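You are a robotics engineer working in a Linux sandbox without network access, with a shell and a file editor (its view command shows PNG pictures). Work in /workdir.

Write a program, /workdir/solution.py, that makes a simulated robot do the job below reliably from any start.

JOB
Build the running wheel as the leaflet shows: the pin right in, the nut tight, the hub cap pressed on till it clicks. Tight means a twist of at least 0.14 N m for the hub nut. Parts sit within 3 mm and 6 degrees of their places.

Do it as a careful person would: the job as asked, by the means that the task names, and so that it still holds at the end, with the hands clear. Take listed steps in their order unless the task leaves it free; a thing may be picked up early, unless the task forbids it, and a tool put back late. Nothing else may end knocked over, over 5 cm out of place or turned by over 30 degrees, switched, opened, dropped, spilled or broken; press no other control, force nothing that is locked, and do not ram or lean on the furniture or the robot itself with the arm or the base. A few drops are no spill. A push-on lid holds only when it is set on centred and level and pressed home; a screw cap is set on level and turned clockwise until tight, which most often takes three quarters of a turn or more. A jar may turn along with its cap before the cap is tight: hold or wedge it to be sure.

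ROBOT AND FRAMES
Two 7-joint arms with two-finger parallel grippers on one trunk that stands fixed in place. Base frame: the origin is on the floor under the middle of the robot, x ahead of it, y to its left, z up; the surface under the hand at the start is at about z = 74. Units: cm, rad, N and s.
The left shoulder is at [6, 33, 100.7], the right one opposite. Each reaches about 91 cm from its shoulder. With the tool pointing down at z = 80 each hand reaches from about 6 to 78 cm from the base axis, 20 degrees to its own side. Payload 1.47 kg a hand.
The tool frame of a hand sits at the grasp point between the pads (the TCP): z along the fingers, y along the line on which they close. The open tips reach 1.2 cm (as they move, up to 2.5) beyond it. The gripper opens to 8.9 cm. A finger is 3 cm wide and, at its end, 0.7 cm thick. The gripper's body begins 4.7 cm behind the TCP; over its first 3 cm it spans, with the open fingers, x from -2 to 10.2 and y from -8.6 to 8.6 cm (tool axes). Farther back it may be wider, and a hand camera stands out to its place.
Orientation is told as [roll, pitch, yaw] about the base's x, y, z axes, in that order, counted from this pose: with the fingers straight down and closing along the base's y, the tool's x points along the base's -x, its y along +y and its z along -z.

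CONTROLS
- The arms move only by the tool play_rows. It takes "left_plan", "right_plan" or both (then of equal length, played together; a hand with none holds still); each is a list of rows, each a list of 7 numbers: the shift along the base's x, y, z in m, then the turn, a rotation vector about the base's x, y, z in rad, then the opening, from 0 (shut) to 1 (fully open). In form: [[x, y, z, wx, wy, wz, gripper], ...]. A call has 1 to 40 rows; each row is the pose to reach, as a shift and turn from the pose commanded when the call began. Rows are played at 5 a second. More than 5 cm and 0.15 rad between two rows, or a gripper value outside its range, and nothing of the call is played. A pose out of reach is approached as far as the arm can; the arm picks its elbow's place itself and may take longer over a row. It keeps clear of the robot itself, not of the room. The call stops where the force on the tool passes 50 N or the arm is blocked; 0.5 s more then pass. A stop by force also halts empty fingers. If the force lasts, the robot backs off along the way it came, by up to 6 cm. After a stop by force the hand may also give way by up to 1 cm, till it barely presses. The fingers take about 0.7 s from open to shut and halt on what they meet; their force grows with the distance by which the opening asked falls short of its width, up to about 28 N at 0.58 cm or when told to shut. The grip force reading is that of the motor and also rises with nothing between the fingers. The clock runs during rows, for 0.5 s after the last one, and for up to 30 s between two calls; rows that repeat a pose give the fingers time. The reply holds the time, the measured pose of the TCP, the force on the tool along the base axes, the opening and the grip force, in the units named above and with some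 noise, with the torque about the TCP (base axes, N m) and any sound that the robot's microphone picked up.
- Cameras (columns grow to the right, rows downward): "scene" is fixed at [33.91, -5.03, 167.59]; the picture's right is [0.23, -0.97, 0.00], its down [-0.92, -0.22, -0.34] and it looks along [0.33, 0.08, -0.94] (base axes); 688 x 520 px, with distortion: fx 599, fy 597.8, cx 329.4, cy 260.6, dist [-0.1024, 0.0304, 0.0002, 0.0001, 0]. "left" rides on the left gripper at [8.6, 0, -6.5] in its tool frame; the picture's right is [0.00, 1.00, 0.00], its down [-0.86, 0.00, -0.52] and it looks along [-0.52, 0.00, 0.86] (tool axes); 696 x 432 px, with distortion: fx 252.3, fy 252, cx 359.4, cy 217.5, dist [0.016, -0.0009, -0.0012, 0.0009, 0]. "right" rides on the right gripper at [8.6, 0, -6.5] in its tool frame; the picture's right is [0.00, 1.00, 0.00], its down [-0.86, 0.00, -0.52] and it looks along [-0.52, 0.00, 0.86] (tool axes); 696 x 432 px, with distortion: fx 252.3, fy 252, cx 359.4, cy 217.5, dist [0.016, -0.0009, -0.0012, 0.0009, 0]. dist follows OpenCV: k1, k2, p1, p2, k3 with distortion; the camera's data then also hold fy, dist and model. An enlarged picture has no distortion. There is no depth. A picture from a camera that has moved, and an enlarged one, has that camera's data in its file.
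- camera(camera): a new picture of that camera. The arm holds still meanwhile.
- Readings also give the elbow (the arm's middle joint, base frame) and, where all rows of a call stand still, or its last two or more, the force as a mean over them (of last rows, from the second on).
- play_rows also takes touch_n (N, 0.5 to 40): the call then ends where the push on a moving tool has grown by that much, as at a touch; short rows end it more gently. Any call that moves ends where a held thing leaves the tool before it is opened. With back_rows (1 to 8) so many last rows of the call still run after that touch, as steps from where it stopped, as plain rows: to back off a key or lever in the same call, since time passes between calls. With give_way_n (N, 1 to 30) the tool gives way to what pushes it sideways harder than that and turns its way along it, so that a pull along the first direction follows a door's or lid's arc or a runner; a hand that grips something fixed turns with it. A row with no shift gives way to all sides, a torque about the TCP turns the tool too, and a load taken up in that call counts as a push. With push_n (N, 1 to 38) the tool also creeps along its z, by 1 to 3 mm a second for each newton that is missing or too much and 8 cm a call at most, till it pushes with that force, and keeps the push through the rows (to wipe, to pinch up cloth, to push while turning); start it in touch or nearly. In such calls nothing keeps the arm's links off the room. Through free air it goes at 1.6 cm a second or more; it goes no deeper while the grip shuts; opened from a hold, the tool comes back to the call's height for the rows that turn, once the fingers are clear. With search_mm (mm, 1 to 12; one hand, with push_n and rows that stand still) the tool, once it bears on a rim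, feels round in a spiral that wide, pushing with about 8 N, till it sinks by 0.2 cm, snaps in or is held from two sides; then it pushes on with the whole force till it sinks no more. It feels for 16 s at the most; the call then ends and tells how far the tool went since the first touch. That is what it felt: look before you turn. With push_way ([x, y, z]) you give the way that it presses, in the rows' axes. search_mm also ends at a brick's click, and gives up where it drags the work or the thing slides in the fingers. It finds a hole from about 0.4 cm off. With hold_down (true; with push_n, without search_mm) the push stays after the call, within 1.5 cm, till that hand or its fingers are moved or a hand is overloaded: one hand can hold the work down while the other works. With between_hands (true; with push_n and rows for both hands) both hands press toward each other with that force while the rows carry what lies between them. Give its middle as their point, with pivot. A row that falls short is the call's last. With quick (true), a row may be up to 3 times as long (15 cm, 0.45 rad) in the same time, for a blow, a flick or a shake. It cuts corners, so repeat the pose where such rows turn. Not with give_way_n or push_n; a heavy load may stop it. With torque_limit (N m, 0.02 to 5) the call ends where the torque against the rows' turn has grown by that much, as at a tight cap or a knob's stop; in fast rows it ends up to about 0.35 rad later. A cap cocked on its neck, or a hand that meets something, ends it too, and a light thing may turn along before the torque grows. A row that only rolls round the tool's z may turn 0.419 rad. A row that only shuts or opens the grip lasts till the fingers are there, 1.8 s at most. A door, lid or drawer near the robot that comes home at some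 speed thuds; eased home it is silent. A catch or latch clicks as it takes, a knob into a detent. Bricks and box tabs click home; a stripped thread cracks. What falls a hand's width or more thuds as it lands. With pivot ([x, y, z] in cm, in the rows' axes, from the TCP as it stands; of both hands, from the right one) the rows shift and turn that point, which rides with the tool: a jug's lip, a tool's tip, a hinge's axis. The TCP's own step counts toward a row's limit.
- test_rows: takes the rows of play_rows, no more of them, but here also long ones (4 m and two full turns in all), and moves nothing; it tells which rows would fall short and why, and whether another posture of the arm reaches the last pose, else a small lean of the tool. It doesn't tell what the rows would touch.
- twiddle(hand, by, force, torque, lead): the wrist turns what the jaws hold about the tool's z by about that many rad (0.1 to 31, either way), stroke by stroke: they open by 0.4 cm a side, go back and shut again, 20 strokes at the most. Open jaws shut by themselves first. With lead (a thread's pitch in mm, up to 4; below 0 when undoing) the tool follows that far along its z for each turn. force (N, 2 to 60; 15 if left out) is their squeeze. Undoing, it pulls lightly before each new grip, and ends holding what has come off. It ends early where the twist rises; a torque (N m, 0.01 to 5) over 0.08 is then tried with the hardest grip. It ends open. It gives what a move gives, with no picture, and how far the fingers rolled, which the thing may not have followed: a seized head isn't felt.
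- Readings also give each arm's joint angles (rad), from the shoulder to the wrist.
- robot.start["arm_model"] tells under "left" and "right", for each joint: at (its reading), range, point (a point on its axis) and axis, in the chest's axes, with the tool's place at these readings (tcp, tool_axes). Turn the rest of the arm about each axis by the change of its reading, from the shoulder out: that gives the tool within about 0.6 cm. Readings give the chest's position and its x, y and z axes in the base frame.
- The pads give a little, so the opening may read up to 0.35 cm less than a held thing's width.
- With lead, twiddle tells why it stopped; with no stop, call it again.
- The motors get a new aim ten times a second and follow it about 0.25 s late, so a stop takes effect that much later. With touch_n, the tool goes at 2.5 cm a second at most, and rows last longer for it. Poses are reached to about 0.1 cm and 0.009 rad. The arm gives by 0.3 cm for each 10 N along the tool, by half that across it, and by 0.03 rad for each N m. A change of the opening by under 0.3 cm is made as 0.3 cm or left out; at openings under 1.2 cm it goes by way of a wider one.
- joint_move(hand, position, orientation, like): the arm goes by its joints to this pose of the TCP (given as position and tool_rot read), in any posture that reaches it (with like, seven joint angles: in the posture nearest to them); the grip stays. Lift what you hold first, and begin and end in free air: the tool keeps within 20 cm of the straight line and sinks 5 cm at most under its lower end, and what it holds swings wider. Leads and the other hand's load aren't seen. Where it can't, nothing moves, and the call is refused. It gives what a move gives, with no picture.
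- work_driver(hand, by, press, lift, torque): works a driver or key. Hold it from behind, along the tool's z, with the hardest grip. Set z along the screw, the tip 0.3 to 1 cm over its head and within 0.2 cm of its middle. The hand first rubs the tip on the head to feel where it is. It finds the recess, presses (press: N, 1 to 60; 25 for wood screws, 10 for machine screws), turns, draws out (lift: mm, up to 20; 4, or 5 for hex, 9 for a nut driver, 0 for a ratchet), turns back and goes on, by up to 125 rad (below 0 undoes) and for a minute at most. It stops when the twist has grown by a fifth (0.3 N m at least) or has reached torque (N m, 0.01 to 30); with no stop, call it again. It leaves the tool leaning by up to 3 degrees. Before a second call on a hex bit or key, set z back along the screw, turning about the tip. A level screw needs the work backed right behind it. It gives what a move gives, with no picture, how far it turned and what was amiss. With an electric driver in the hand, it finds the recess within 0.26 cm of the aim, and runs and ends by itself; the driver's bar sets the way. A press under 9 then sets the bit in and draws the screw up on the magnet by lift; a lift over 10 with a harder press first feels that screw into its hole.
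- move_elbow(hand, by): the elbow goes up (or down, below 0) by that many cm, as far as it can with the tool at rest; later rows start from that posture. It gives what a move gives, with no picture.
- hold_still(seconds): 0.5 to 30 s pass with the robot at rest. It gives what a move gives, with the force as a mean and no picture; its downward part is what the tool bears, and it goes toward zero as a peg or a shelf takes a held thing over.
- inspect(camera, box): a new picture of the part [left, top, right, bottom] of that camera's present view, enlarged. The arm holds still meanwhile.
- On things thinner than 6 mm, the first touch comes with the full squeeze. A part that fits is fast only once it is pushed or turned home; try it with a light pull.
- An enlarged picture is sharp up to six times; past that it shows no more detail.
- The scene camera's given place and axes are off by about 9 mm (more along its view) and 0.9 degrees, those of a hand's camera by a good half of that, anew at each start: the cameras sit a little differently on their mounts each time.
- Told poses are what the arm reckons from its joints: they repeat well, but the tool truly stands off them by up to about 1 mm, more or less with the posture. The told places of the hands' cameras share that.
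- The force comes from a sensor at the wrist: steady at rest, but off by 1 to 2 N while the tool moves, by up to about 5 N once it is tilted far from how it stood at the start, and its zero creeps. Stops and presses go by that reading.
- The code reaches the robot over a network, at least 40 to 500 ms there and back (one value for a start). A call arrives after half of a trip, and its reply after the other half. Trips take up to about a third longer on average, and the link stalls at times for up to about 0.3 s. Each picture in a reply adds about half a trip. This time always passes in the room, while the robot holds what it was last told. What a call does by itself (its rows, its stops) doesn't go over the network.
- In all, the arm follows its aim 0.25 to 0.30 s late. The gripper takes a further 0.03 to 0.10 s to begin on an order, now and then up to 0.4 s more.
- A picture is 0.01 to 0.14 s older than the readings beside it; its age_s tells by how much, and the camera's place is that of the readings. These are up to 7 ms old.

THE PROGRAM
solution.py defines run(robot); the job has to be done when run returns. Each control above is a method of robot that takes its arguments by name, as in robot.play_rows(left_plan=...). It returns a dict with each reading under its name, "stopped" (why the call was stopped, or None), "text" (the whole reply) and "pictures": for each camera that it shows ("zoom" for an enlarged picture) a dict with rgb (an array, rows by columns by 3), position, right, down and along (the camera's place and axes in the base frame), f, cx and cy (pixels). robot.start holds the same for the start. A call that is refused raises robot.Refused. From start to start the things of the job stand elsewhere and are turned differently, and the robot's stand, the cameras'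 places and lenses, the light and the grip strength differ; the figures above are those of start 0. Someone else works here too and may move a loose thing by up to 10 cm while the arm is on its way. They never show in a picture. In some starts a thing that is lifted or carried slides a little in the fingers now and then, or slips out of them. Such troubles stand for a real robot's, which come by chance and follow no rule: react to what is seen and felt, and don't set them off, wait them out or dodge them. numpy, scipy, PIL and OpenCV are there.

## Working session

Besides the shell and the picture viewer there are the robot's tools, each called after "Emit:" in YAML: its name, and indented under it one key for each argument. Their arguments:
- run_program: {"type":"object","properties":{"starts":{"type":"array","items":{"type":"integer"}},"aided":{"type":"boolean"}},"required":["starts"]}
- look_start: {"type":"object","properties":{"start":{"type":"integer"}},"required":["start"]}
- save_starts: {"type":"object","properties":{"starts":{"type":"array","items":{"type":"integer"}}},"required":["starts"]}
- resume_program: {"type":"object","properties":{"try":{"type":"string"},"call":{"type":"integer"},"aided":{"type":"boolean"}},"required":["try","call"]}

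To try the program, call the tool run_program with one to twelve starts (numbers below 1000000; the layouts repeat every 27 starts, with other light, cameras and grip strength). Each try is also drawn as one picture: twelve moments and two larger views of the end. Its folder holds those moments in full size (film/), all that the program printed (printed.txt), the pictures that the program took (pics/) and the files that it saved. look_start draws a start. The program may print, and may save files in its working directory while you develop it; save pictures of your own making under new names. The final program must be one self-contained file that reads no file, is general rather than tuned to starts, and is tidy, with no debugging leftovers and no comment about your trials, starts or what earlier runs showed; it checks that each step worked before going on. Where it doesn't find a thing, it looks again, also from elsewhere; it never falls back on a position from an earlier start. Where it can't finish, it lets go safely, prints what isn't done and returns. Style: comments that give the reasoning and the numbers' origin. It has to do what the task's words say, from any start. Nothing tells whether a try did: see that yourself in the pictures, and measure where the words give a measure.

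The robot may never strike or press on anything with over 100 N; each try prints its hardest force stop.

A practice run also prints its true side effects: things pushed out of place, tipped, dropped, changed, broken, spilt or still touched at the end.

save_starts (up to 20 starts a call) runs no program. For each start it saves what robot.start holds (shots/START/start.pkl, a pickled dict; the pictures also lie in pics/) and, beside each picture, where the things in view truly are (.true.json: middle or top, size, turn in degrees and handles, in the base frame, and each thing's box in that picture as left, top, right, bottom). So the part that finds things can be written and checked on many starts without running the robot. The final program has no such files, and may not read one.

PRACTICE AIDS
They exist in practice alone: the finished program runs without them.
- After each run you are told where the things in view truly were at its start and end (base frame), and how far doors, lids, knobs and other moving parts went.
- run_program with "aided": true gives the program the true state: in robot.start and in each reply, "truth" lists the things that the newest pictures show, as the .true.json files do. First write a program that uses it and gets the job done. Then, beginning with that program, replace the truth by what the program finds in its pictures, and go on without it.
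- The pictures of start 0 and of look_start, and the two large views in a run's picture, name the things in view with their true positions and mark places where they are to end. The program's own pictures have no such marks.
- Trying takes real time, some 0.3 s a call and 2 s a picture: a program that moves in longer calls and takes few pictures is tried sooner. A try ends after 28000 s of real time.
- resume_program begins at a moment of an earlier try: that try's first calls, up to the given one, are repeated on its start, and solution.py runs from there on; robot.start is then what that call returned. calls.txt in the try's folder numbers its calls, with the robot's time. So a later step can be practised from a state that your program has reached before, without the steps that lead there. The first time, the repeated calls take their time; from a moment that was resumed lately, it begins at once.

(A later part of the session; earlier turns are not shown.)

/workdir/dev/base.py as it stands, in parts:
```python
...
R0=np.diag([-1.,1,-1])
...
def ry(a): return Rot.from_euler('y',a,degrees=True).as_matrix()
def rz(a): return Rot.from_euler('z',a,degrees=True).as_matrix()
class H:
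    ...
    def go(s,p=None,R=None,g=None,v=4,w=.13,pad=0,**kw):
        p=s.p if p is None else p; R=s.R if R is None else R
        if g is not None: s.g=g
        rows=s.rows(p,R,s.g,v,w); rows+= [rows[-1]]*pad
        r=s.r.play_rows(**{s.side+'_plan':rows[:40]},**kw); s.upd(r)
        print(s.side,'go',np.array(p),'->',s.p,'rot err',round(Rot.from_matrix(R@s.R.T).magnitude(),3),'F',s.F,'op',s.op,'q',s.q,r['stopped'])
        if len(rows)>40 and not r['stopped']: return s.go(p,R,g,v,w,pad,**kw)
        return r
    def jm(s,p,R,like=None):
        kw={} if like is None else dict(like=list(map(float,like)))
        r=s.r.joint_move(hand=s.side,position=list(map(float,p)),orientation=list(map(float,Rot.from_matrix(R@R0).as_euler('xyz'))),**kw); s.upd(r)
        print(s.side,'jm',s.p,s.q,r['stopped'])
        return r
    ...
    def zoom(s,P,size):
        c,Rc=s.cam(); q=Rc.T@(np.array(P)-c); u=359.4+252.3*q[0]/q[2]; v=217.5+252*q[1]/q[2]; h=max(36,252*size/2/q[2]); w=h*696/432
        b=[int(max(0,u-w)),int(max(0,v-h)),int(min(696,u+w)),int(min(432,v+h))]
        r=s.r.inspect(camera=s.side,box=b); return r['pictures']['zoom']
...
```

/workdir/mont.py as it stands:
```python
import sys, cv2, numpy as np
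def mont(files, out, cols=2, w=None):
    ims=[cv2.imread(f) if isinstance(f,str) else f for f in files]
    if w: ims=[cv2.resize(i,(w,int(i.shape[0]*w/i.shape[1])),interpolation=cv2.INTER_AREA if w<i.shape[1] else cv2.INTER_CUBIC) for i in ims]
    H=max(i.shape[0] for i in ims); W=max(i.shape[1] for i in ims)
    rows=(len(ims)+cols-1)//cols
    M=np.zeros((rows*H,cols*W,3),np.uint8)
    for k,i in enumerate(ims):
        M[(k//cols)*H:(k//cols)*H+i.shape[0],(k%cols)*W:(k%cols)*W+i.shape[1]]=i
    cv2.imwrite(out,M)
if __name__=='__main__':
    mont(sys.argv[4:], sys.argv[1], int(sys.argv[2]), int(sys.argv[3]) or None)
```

```bash
cd /workdir; d=$(ls -d runs/* | tail -1); grep -E "TIP|PLATE|PUSH|75.5\]" $d/printed.txt | cut -c1-300
```

```text
right go [ 54.  -17.   75.5] -> [ 54.06 -17.07  77.32] rot err 0.002 F [-0.2 -0.3  0.5] op 0.0 q [ 2.592 -0.67  -2.218  2.047 -0.754  0.808 -2.311] stopped in row 16 (right hand): the force on the tool changed by as much as was asked; the commanded pose now lies on the row's line, as far along as th
TIP 0 0.0 [ 54.07 -17.06  77.32] [-0.2 -0.1  0. ]
right go [ 54.  -17.   75.5] -> [ 53.97 -16.97  77.42] rot err 0.001 F [-0.3 -0.1  0.3] op 1.6 q [ 2.574 -0.677 -2.197  2.054 -0.777  0.81  -2.292] stopped in row 15 (right hand): the force on the tool changed by as much as was asked; the commanded pose now lies on the row's line, as far along as th
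TIP 0.18 1.6 [ 53.97 -16.99  77.42] [-0.1  0.2  0.1]
right go [ 54.  -17.   75.5] -> [ 54.04 -17.04  77.4 ] rot err 0.0 F [-0.2 -0.2  0.7] op 2.67 q [ 2.562 -0.696 -2.18   2.042 -0.791  0.833 -2.295] stopped in row 15 (right hand): the force on the tool changed by as much as was asked; the commanded pose now lies on the row's line, as far along as the
TIP 0.3 2.67 [ 54.04 -17.02  77.4 ] [ 0.  -0.2  0.2]
right go [ 54.  -17.   75.5] -> [ 53.98 -17.    77.15] rot err 0.003 F [-0.3 -0.5  0.8] op 5.28 q [ 2.566 -0.696 -2.185  2.051 -0.81   0.822 -2.269] stopped in row 17 (right hand): the force on the tool changed by as much as was asked; the commanded pose now lies on the row's line, as far along as t
TIP 0.6 5.28 [ 53.98 -16.97  77.15] [ 0.  -0.1  0.6]
PLATE [61.03  9.33 78.33] [-0.2  0.2  0.1]
PUSH [66.03  9.22 80.01] [-0.9  0.2  0.6]
```

```bash
cd /workdir; d=$(ls -d runs/* | tail -1); ls $d/film; python3 mont.py v/a.png 3 500 $d/film/0[78]* shots/1/pics/000_scene.png shots/18/pics/000_right.png shots/4/pics/000_right.png shots/7/pics/000_right.png
```

```text
00_0s.png
01_6s.png
02_6s.png
03_13s.png
04_19s.png
05_26s.png
06_26s.png
07_31s.png
08_36s.png
09_47s.png
10_47s.png
11_51s.png
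```

View /workdir/v/a.png

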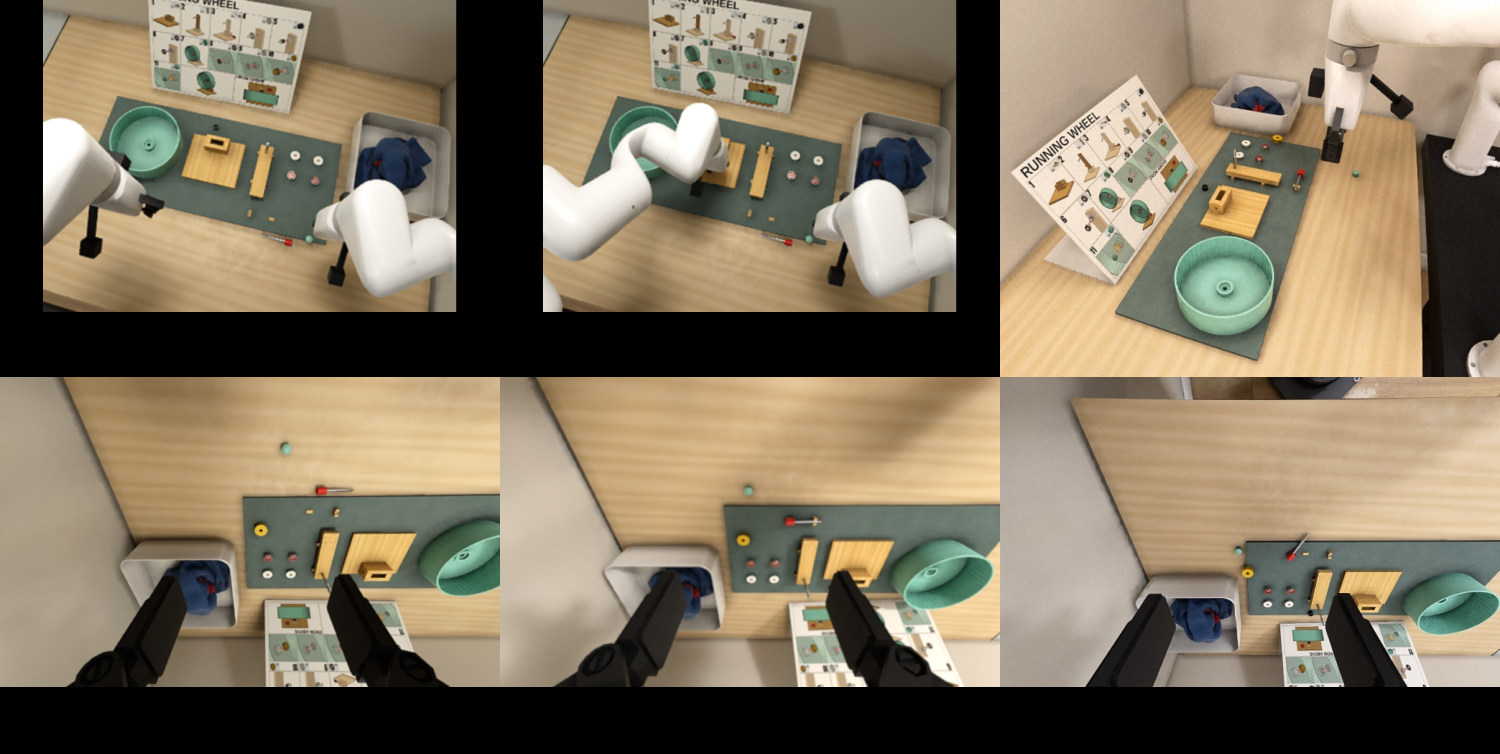

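```bash
cd /workdir
cat > dev/e1.py <<'E'
def run(robot):
    R=H(robot,'right'); L=H(robot,'left')
    R.go([36,-18,92],R0); L.go([36,18,92],R0)
    for h in (R,L):
        robot.inspect(camera=h.side,box=[90,250,330,432]); robot.inspect(camera=h.side,box=[400,250,640,432])
        h.go(g=0,pad=3); 
        robot.inspect(camera=h.side,box=[240,235,480,432])
    P=np.array([36,-18,92.])
    for k in range(3):
        T=P+[3*k,2*k,-2*k]; R.go(T,R0)
        for j in range(4): R.go(T,R0)
    for j in range(6):
        r=robot.play_rows(right_plan=[[0,0.0002,0,0,0,0,0]]); print(r['right_position'],r['right_tool_rot'])
    for j in range(3):
        r=robot.hold_still(seconds=1); print(r['right_position'],r['right_tool_rot'])
E
cat dev/base.py dev/e1.py > solution.py
```

```text
(no output)
```

Emit:
run_program:
  starts: [0]
  aided: true

```text
start 0: the program ran to its end; ended at 38 s after 34 calls; force stops 0; side effects: none; picture: runs/007_start0/film.png
truly, at the start (base frame, cm): wheel upright middle [63.7, -4.2, 79.8], turned -90.0 degrees; locking pin middle [47.1, -11.9, 74.6], turned -93.0 degrees; nylon washer middle [70.5, -12.2, 75.9], turned -90.0 degrees; nylon washer middle [70.5, -18.7, 75.9], turned -90.0 degrees; axle spacer middle [73.9, 11.4, 75.5], turned -72.0 degrees; ball bearing middle [64.5, -12.2, 76.0], turned -90.0 degrees; ball bearing middle [64.5, -18.7, 76.0], turned -90.0 degrees; wheel drum middle [64.1, 28.3, 78.0], turned -91.0 degrees; hub nut middle [57.0, -24.4, 75.6], turned -70.0 degrees; hub cap middle [48.8, -19.9, 75.7], turned 75.0 degrees; blue t-shirt middle [73.3, -38.7, 77.5], its own corners (two of the hem, then the upper outer ends) [[65.5, -39.4, 74.5], [72.7, -38.4, 74.5], [78.3, -48.8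, 74.5], [67.9, -31.1, 74.5]], the middle of its top edge [81.8, -41.1, 74.9], 20% lying open; laundry basket middle [73.0, -40.0, 78.0], turned -90.0 degrees; wheel foot middle [64.0, 9.3, 77.1], turned -90.0 degrees; running wheel work board middle [63.0, 9.3, 75.1], turned -90.0 degrees
truly, at the end (base frame, cm): wheel upright middle [63.7, -4.2, 79.8], turned -90.0 degrees; locking pin middle [47.1, -11.9, 74.6], turned -93.0 degrees; nylon washer middle [70.5, -12.2, 75.9], turned -90.0 degrees; nylon washer middle [70.5, -18.7, 75.9], turned -90.0 degrees; axle spacer middle [73.9, 11.4, 75.5], turned -72.0 degrees; ball bearing middle [64.5, -12.2, 76.0], turned -90.0 degrees; ball bearing middle [64.5, -18.7, 76.0], turned -90.0 degrees; wheel drum middle [64.1, 28.3, 78.0], turned -91.0 degrees; hub nut middle [57.0, -24.4, 75.6], turned -70.0 degrees; hub cap middle [48.8, -19.9, 75.7], turned 75.0 degrees; running wheel work board middle [63.0, 9.3, 75.1], turned -90.0 degrees; wheel foot middle [64.0, 9.3, 77.1], turned -90.0 degrees; blue t-shirt middle [73.3, -38.7, 77.5], its own corners (two of the hem, then the upper outer ends) [[65.5, -39.4, 74.5], [72.7, -38.4, 74.5], [78.3, -48.8, 74.5], [67.9, -31.1, 74.5]], the middle of its top edge [81.8, -41.1, 74.9], 20% lying open; laundry basket middle [73.0, -40.0, 78.0], turned -90.0 degrees
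op 0.0 q [ 1.178 -0.384 -0.841  2.321 -0.342  1.124 -2.623] stopped in row 2 (right hand): the arm was blocked (forearm on something outside); the commanded pose is now the measured one
right go [ 36. -18.  92.] -> [ 41.04 -21.69  94.24] rot err 0.031 F [ 0.   0.1 -0.4] op 0.0 q [ 1.084 -0.401 -0.7    2.412 -0.314  1.08  -2.576] stopped in row 3 (right hand): the arm was blocked (forearm on something outside); the commanded pose is now the measured one
right go [ 36. -18.  92.] -> [ 35.96 -17.94  92.  ] rot err 0.007 F [ 0.3 -0.2 -0.2] op 0.0 q [ 1.089 -0.478 -0.592  2.562 -0.307  1.014 -2.419] None
right go [ 39. -16.  90.] -> [ 39.04 -16.09  89.95] rot err 0.008 F [-0.1  0.1 -0.1] op 0.0 q [ 1.147 -0.307 -0.658  2.499 -0.236  0.895 -2.48 ] None
right go [ 39. -16.  90.] -> [ 39.03 -15.96  90.07] rot err 0.008 F [ 0.   0.2 -0.1] op 0.0 q [ 1.152 -0.302 -0.656  2.489 -0.234  0.909 -2.484] None
right go [ 39. -16.  90.] -> [ 38.98 -15.97  89.94] rot err 0.004 F [-0.3 -0.2  0.1] op 0.0 q [ 1.15  -0.298 -0.654  2.491 -0.234  0.906 -2.477] None
right go [ 39. -16.  90.] -> [ 39.01 -15.97  90.06] rot err 0.006 F [-0.4 -0.1 -0.1] op 0.0 q [ 1.15  -0.304 -0.658  2.492 -0.229  0.906 -2.484] None
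right go [ 39. -16.  90.] -> [ 38.98 -16.09  89.92] rot err 0.008 F [-0.1  0.   0. ] op 0.0 q [ 1.145 -0.307 -0.651  2.501 -0.244  0.897 -2.471] None
right go [ 42. -14.  88.] -> [ 42.05 -14.    88.06] rot err 0.007 F [ 0.   0.  -0.1] op 0.0 q [ 1.201 -0.108 -0.709  2.398 -0.098  0.831 -2.585] None
right go [ 42. -14.  88.] -> [ 42.01 -14.03  88.03] rot err 0.009 F [-0.2  0.   0. ] op 0.0 q [ 1.197 -0.113 -0.709  2.405 -0.091  0.826 -2.585] None
right go [ 42. -14.  88.] -> [ 41.99 -13.97  87.94] rot err 0.004 F [ 0.  -0.1  0.2] op 0.0 q [ 1.199 -0.108 -0.705  2.403 -0.098  0.826 -2.576] None
right go [ 42. -14.  88.] -> [ 41.96 -13.99  88.07] rot err 0.005 F [-0.2  0.1  0.1] op 0.0 q [ 1.197 -0.113 -0.705  2.403 -0.101  0.829 -2.583] None
right go [ 42. -14.  88.] -> [ 41.96 -13.99  87.97] rot err 0.005 F [0.1 0.1 0.1] op 0.0 q [ 1.197 -0.11  -0.705  2.405 -0.099  0.826 -2.583] None
[41.96, -13.98, 87.98] [-0.002, 0.0, 0.005]
[41.96, -13.99, 87.98] [-0.002, 0.0, 0.005]
[41.96, -13.99, 87.98] [-0.002, 0.0, 0.005]
[42.03, -13.86, 87.94] [-0.002, 0.0, 0.005]
[42.02, -13.87, 87.94] [-0.002, 0.0, 0.005]
[42.02, -13.87, 87.94] [-0.002, 0.0, 0.005]
[42.02, -13.87, 87.94] [-0.002, 0.0, 0.005]
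[42.02, -13.87, 87.94] [-0.002, 0.0, 0.005]
[42.02, -13.87, 87.94] [-0.002, 0.0, 0.005]
```

```bash
cd /workdir; d=$(ls -d runs/* | tail -1); python3 - $d <<'E'
import sys,glob,cv2,numpy as np
from mont import mont
fs=sorted(glob.glob(sys.argv[1]+'/pics/*zoom.png'))[:3]
mont([ (255*(cv2.imread(f)/255.)**.45).astype(np.uint8) for f in fs],'v/a.png',3)
print([cv2.imread(f).shape for f in fs]); print(open(fs[0][:-3]+'json').read())
E
```

```text
[(434, 696, 3), (434, 696, 3), (434, 696, 3)]
{"position": [38.97, -26.7, 104.19], "right": [-0.0003, 1.0, -0.0014], "down": [0.8557, 0.001, 0.5174], "along": [0.5174, -0.0011, -0.8557], "f": 606.2, "cx": 702.4, "cy": -77.9, "age_s": 0.044}
```

View /workdir/v/a.png

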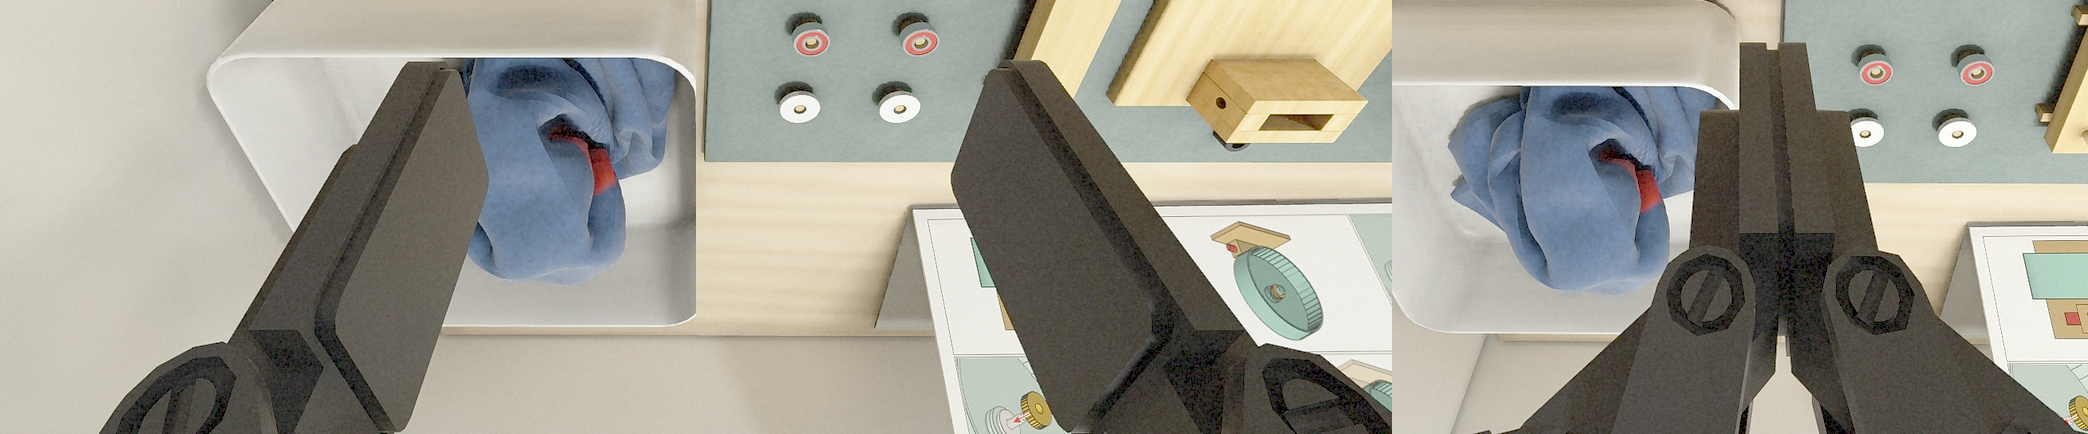

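```bash
cd /workdir; cat > dev/kin.py <<'E'
class Kin:
    def __init__(s,start,side):
        m=start['arm_model'][side]; C=np.array(start['chest axes']).T; o=np.array(start['chest position'])
        s.at=np.array(m['at']); s.lim=np.array(m['range']); s.pt=np.array(m['point'])@C.T+o; s.ax=np.array(m['axis'])@C.T
        s.ax/=np.linalg.norm(s.ax,axis=1)[:,None]
        s.tcp=C@np.array(m['tcp'])+o; s.R=Rot.from_matrix(C@np.array(m['tool_axes']).T).as_matrix()
    def fk(s,q):
        R=np.eye(3); t=np.zeros(3); P=[];A=[]
        for i in range(7):
            P.append(R@s.pt[i]+t); A.append(R@s.ax[i])
            Ri=cv2.Rodrigues(s.ax[i]*(q[i]-s.at[i]))[0]
            t=t+R@(s.pt[i]-Ri@s.pt[i]); R=R@Ri
        return R@s.tcp+t,R@s.R,np.array(P),np.array(A)
    def ik(s,p,R,q0,ref=None,w=np.array([.0,.1,1,.0,.1,.0,0]),it=80):
        q=np.array(q0,float); ref=q.copy() if ref is None else np.array(ref,float)
        for k in range(it):
            pp,RR,P,A=s.fk(q); e=np.r_[(p-pp)/30,Rot.from_matrix(R@RR.T).as_rotvec()]
            J=np.vstack([np.cross(A,pp-P).T/30,A.T]); Ji=J.T@np.linalg.inv(J@J.T+1e-4*np.eye(6))
            dq=Ji@e+(np.eye(7)-Ji@J)@(.5*w*(ref-q))*(k<it-10)
            q=np.clip(q+dq*min(1,.4/max(1e-9,abs(dq).max())),s.lim[:,0]+.03,s.lim[:,1]-.03)
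        return q,np.linalg.norm(e)*30
E
cat > dev/t.py <<'E'
exec(open('dev/base.py').read()); exec(open('dev/kin.py').read())
np.set_printoptions(precision=2)
for s in range(0,27,1):
    st=pickle.load(open(f'shots/{s}/start.pkl','rb')); print(s,np.array(st['right_joint angles']),st['right_elbow'][1],np.array(st['left_joint angles']), st['chest position'], st['right_tool_rot'][2])
st=pickle.load(open('shots/0/start.pkl','rb'))
K=Kin(st,'right'); KL=Kin(st,'left')
print(K.fk([3.058,-1.23,-1.813,2.142,-2.639,1.873,-1.103])[0])
for p in ([45,-15,100],[64.5,-12,78.5],[70.5,-7,78.5]):
    q,e=K.ik(np.array(p),R0,[.4,.3,0,1.8,0,1.2,-2.5]); print(p,q,e,K.fk(q)[2][3])
for ref3 in (0,.5,-.5):
  for p in ([50,9,89],[64,9,89],[60,14,89],[60,4,89]):
    for q0 in ([.8,.5,ref3,2.2,-2.3,1.5,-1],[.8,.5,ref3,2.2,0.8,-1.2,2]):
        q,e=K.ik(np.array(p),ry(-90)@R0,q0); P=K.fk(q)[2]; print(p,q,round(e,2),P[3],P[4])
E
python3 dev/t.py
```

```text
0 [ 1.47 -0.26 -1.29  2.01 -0.27  1.21 -2.86] -39.5 [ 0.63 -0.29 -0.21  2.08 -0.06  1.34 -2.7 ] [-0.0, 0.01, 100.7] 0.0
1 [ 0.97 -0.42 -0.52  2.11 -0.21  1.41 -2.61] -40.9 [ 1.45 -0.33 -0.87  2.04 -0.26  1.33 -2.47] [-0.01, 0.0, 100.71] 0.0
2 [ 1.1  -0.4  -0.63  2.2  -0.24  1.28 -2.56] -41.21 [ 0.69 -0.14 -0.18  1.95 -0.03  1.33 -2.62] [0.01, 0.02, 100.69] 0.0
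3 [ 0.64 -0.18 -0.46  2.13 -0.09  1.18 -2.93] -35.31 [ 0.78 -0.32 -0.15  2.   -0.05  1.46 -2.49] [0.01, 0.01, 100.68] 0.002
4 [ 1.36 -0.61 -0.78  2.11 -0.42  1.5  -2.43] -47.21 [ 0.09  0.13  0.47  1.54 -0.06  1.49 -2.58] [0.02, 0.01, 100.7] 0.0
5 [-1.14 -0.67  0.94  2.22  0.54  1.39  2.71] -16.9 [ 1.06 -0.35 -0.37  2.05 -0.13  1.42 -2.42] [0.01, 0.01, 100.7] 0.003
6 [ 0.35 -0.39 -0.03  2.19 -0.01  1.34 -2.81] -35.29 [ 0.69 -0.27 -0.25  2.13 -0.07  1.28 -2.68] [0.0, 0.01, 100.72] -0.003
7 [ 0.92 -0.66 -0.52  2.24 -0.31  1.49 -2.63] -45.91 [ 0.88 -0.29 -0.21  2.06 -0.06  1.36 -2.45] [0.0, -0.01, 100.7] 0.0
8 [ 0.69 -0.52 -0.35  2.15 -0.17  1.48 -2.73] -40.91 [ 0.94 -0.34 -0.28  2.   -0.09  1.47 -2.45] [-0.01, -0.01, 100.7] 0.0
9 [ 0.96 -0.42 -0.52  2.16 -0.21  1.35 -2.62] -40.8 [ 0.73 -0.25 -0.07  2.03 -0.02  1.36 -2.48] [0.01, 0.01, 100.69] 0.0
10 [ 1.01 -0.36 -0.54  2.11 -0.19  1.35 -2.6 ] -39.73 [ 0.69 -0.26 -0.25  2.14 -0.07  1.26 -2.67] [-0.01, -0.02, 100.72] 0.003
11 [ 0.7  -0.29 -0.26  2.06 -0.08  1.36 -2.68] -36.3 [ 0.78 -0.39 -0.17  2.06 -0.06  1.46 -2.51] [0.01, 0.0, 100.71] 0.0
12 [ 0.62 -0.3  -0.21  2.12 -0.07  1.32 -2.7 ] -36.1 [ 1.38 -0.48 -0.82  2.13 -0.36  1.36 -2.44] [0.01, 0.0, 100.71] 0.0
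13 [ 1.21 -0.34 -0.86  2.12 -0.27  1.27 -2.68] -40.6 [ 0.52 -0.12 -0.02  2.06 -0.    1.2  -2.64] [-0.02, 0.01, 100.71] -0.002
14 [-1.15 -0.68  0.94  2.24  0.55  1.38  2.7 ] -16.61 [ 0.39 -0.06  0.07  1.85  0.    1.35 -2.69] [0.01, 0.0, 100.71] 0.0
15 [ 0.87 -0.47 -0.45  2.12 -0.2   1.45 -2.66] -41.41 [ 0.7  -0.2  -0.23  2.08 -0.05  1.25 -2.65] [-0.0, 0.01, 100.7] 0.0
16 [ 1.05 -0.4  -0.56  2.05 -0.21  1.44 -2.59] -40.81 [ 1.05 -0.33 -0.36  1.98 -0.12  1.47 -2.42] [0.01, 0.0, 100.69] 0.0
17 [ 0.82 -0.49 -0.42  2.1  -0.19  1.49 -2.68] -41.52 [ 0.86 -0.26 -0.19  1.93 -0.05  1.47 -2.45] [-0.01, -0.0, 100.71] 0.0
18 [ 0.85 -0.26 -0.37  2.   -0.1   1.39 -2.64] -36.42 [ 0.65 -0.3  -0.23  2.04 -0.07  1.4  -2.7 ] [0.0, -0.0, 100.7] 0.002
19 [ 0.95 -0.45 -0.52  2.18 -0.22  1.36 -2.62] -41.49 [ 0.49 -0.04  0.06  2.01  0.    1.16 -2.59] [-0.01, -0.01, 100.71] 0.0
20 [ 1.14 -0.6  -0.66  2.23 -0.36  1.41 -2.52] -46.2 [ 0.48 -0.08  0.05  1.88  0.    1.34 -2.61] [-0.01, -0.01, 100.7] 0.004
21 [ 0.6  -0.31 -0.2   2.11 -0.06  1.34 -2.71] -36.11 [ 0.26 -0.05 -0.03  2.03 -0.    1.16 -2.9 ] [0.01, 0.01, 100.7] 0.002
22 [ 0.9  -0.49 -0.29  2.1  -0.13  1.51 -2.49] -41.2 [ 0.72 -0.15 -0.21  1.97 -0.03  1.32 -2.62] [0.01, 0.0, 100.7] 0.0
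23 [ 0.35 -0.39 -0.04  2.17 -0.02  1.36 -2.82] -35.42 [ 0.73 -0.14 -0.24  2.11 -0.04  1.17 -2.63] [-0.01, -0.0, 100.69] 0.0
24 [ 0.7  -0.52 -0.35  2.17 -0.17  1.47 -2.73] -41.01 [ 0.79 -0.18 -0.29  2.01 -0.05  1.31 -2.63] [0.0, -0.01, 100.71] 0.002
25 [ 0.96 -0.44 -0.52  2.16 -0.21  1.37 -2.62] -41.21 [ 0.69 -0.28 -0.26  2.09 -0.07  1.32 -2.68] [0.0, -0.0, 100.68] 0.0
26 [ 0.78 -0.5  -0.41  2.23 -0.2   1.38 -2.69] -41.38 [ 0.5  -0.05  0.05  1.87  0.    1.33 -2.59] [-0.02, 0.0, 100.7] 0.002
[52.06  9.29 90.09]
[45, -15, 100] [ 0.43 -0.15 -0.    2.11 -0.    1.18 -2.71] 1.7771258941698733e-14 [  6.65 -32.69 130.46]
[64.5, -12, 78.5] [ 0.34  0.72  0.    1.55 -0.    0.87 -2.8 ] 2.916391971386846e-14 [ 27.95 -25.12 119.23]
[70.5, -7, 78.5] [ 0.38  1.03  0.    1.   -0.    1.11 -2.76] 3.035688451581077e-14 [ 31.78 -22.6  111.39]
[50, 9, 89] [ 1.1   0.57  0.01  2.08 -1.99  1.36 -0.45] 0.0 [ 15.19 -14.84 122.44] [25.31  5.73 95.85]
[50, 9, 89] [ 1.15  1.06  0.02  1.67  1.18 -1.43  2.76] 0.0 [ 17.49  -7.27 110.35] [25.31 11.83 81.94]
[64, 9, 89] [ 0.85  0.76  0.    1.74 -2.18  1.17 -0.52] 0.0 [ 21.8  -14.96 118.36] [39.31  5.26 95.6 ]
[64, 9, 89] [ 0.94  1.26  0.01  1.21  1.05 -1.2   2.56] 0.0 [ 23.43  -9.16 104.6 ] [39.31 13.15 82.63]
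[60, 14, 89] [ 0.96  0.8   0.01  1.68 -2.07  1.22 -0.58] 0.0 [ 20.03 -12.76 117.45] [35.31  9.85 95.35]
[60, 14, 89] [ 1.04  1.36  0.03  0.97  1.18 -1.22  2.4 ] 0.0 [ 20.82  -7.17 101.58] [35.31 19.12 83.38]
[60, 4, 89] [ 0.86  0.61  0.    2.01 -2.21  1.24 -0.41] 0.0 [ 19.78 -17.09 121.76] [35.31  0.96 95.96]
[60, 4, 89] [ 0.93  1.07  0.01  1.65  0.97 -1.33  2.8 ] 0.0 [ 22.95 -10.35 110.02] [35.31  6.57 81.85]
[50, 9, 89] [ 0.65  0.64  0.5   2.1  -2.15  1.58 -0.54] 0.0 [ 21.32 -18.18 121.5 ] [25.31  5.08 95.5 ]
[50, 9, 89] [ 0.86  1.13  0.4   1.64  0.94 -1.63  2.61] 0.56 [ 23.15 -10.08 108.94] [25.31 12.87 82.46]
[64, 9, 89] [ 0.45  0.82  0.49  1.77 -2.38  1.37 -0.67] 0.0 [ 27.07 -19.95 117.21] [39.31  4.31 94.97]
[64, 9, 89] [ 0.69  1.33  0.47  1.15  0.72 -1.38  2.36] 0.0 [ 27.26 -12.27 103.06] [39.31 14.37 83.61]
[60, 14, 89] [ 0.58  0.86  0.49  1.71 -2.3   1.44 -0.71] 0.0 [ 25.72 -17.   116.26] [35.31  9.06 94.76]
[60, 14, 89] [ 0.85  1.43  0.48  0.92  0.81 -1.39  2.25] 0.0 [ 23.76  -9.09 100.28] [35.31 19.94 84.25]
[60, 4, 89] [ 0.41  0.67  0.49  2.04 -2.37  1.43 -0.55] 0.0 [ 25.03 -22.01 120.8 ] [35.31  0.01 95.46]
[60, 4, 89] [ 0.59  1.16  0.47  1.6   0.7  -1.55  2.55] 0.0 [ 28.58 -15.03 108.1 ] [35.31  8.27 82.71]
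[50, 9, 89] [ 1.54  0.64 -0.48  2.06 -1.84  1.14 -0.38] 0.0 [  9.09 -11.85 121.43] [25.31  6.21 96.06]
[50, 9, 89] [ 1.52  1.13 -0.44  1.7   1.45 -1.12  2.87] 0.0 [  9.71  -4.62 108.95] [25.31 11.06 81.68]
[64, 9, 89] [ 1.23  0.83 -0.48  1.71 -1.99  0.94 -0.4 ] 0.0 [ 16.5  -10.4  117.01] [39.31  6.07 96.  ]
[64, 9, 89] [ 1.21  1.31 -0.44  1.25  1.36 -0.97  2.71] 0.0 [ 18.62  -6.19 103.7 ] [39.31 12.21 82.11]
[60, 14, 89] [ 1.33  0.86 -0.47  1.66 -1.85  0.98 -0.49] 0.0 [ 14.39  -8.97 116.16] [35.31 10.42 95.69]
[60, 14, 89] [ 1.26  1.4  -0.41  1.    1.55 -1.02  2.47] 0.0 [ 17.14  -5.38 100.98] [35.31 18.72 83.04]
[60, 4, 89] [ 1.29  0.68 -0.49  1.98 -2.08  1.03 -0.29] 0.0 [ 14.42 -12.5  120.59] [35.31  1.83 96.27]
[60, 4, 89] [ 1.29  1.14 -0.46  1.7   1.2  -1.06  3.  ] 0.0 [ 16.05  -6.11 108.62] [35.31  5.08 81.48]
```

```bash
cd /workdir; cat > dev/e1.py <<'E'
def run(robot):
    R=H(robot,'right'); L=H(robot,'left'); K=Kin(robot.start,'right'); KL=Kin(robot.start,'left')
    b=np.array([t for t in robot.start['truth'] if t['name']=='wheel upright'][0]['centre'])-[.7,-13.5,0]; print(b)
    log=[]
    def snap(h,tag,pic): log.append((tag,h.side,h.p.copy(),h.R.copy(),h.op,pic))
    for h,k,y in ((R,K,-10),(L,KL,25)):
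        p=np.array([45,y,100.]); q,e=k.ik(p,R0,[.4,0,0,2,0,1.2,-2.6]); h.jm(p,R0,q)
        for bx in ([150,255,300,432],[420,255,570,432]):
            snap(h,'finger',robot.inspect(camera=h.side,box=bx)['pictures']['zoom'])
    T=np.array([b[0]+1.5,b[1]-21.5,76.4])
    for yaw,pit,d in ((0,0,4),(-90,0,4),(-180,0,4),(-180,-35,7),(0,0,12)):
        Rt=ry(pit)@rz(yaw)@R0; p=T-Rt[:,2]*(d+2)
        R.go(p,Rt); snap(R,'bearing',R.zoom(T,4))
    pickle.dump((b,log),open('cal.pkl','wb'))
    # settle error against the commanded pose
    p0=R.p.copy(); c=np.zeros(3); out=[]
    for d in [(1,0,0),(-1,0,0)]*3+[(.3,0,0)]*4+[(0,0,-.15),(0,0,.15)]*3:
        c=c+d; r=robot.play_rows(right_plan=[[d[0]/100,d[1]/100,d[2]/100,0,0,0,1]]); print('E',c,np.array(r['right_position'])-p0-c,r['right_tool_rot'])
E
cat dev/base.py dev/kin.py dev/e1.py > solution.py
```

```text
(no output)
```

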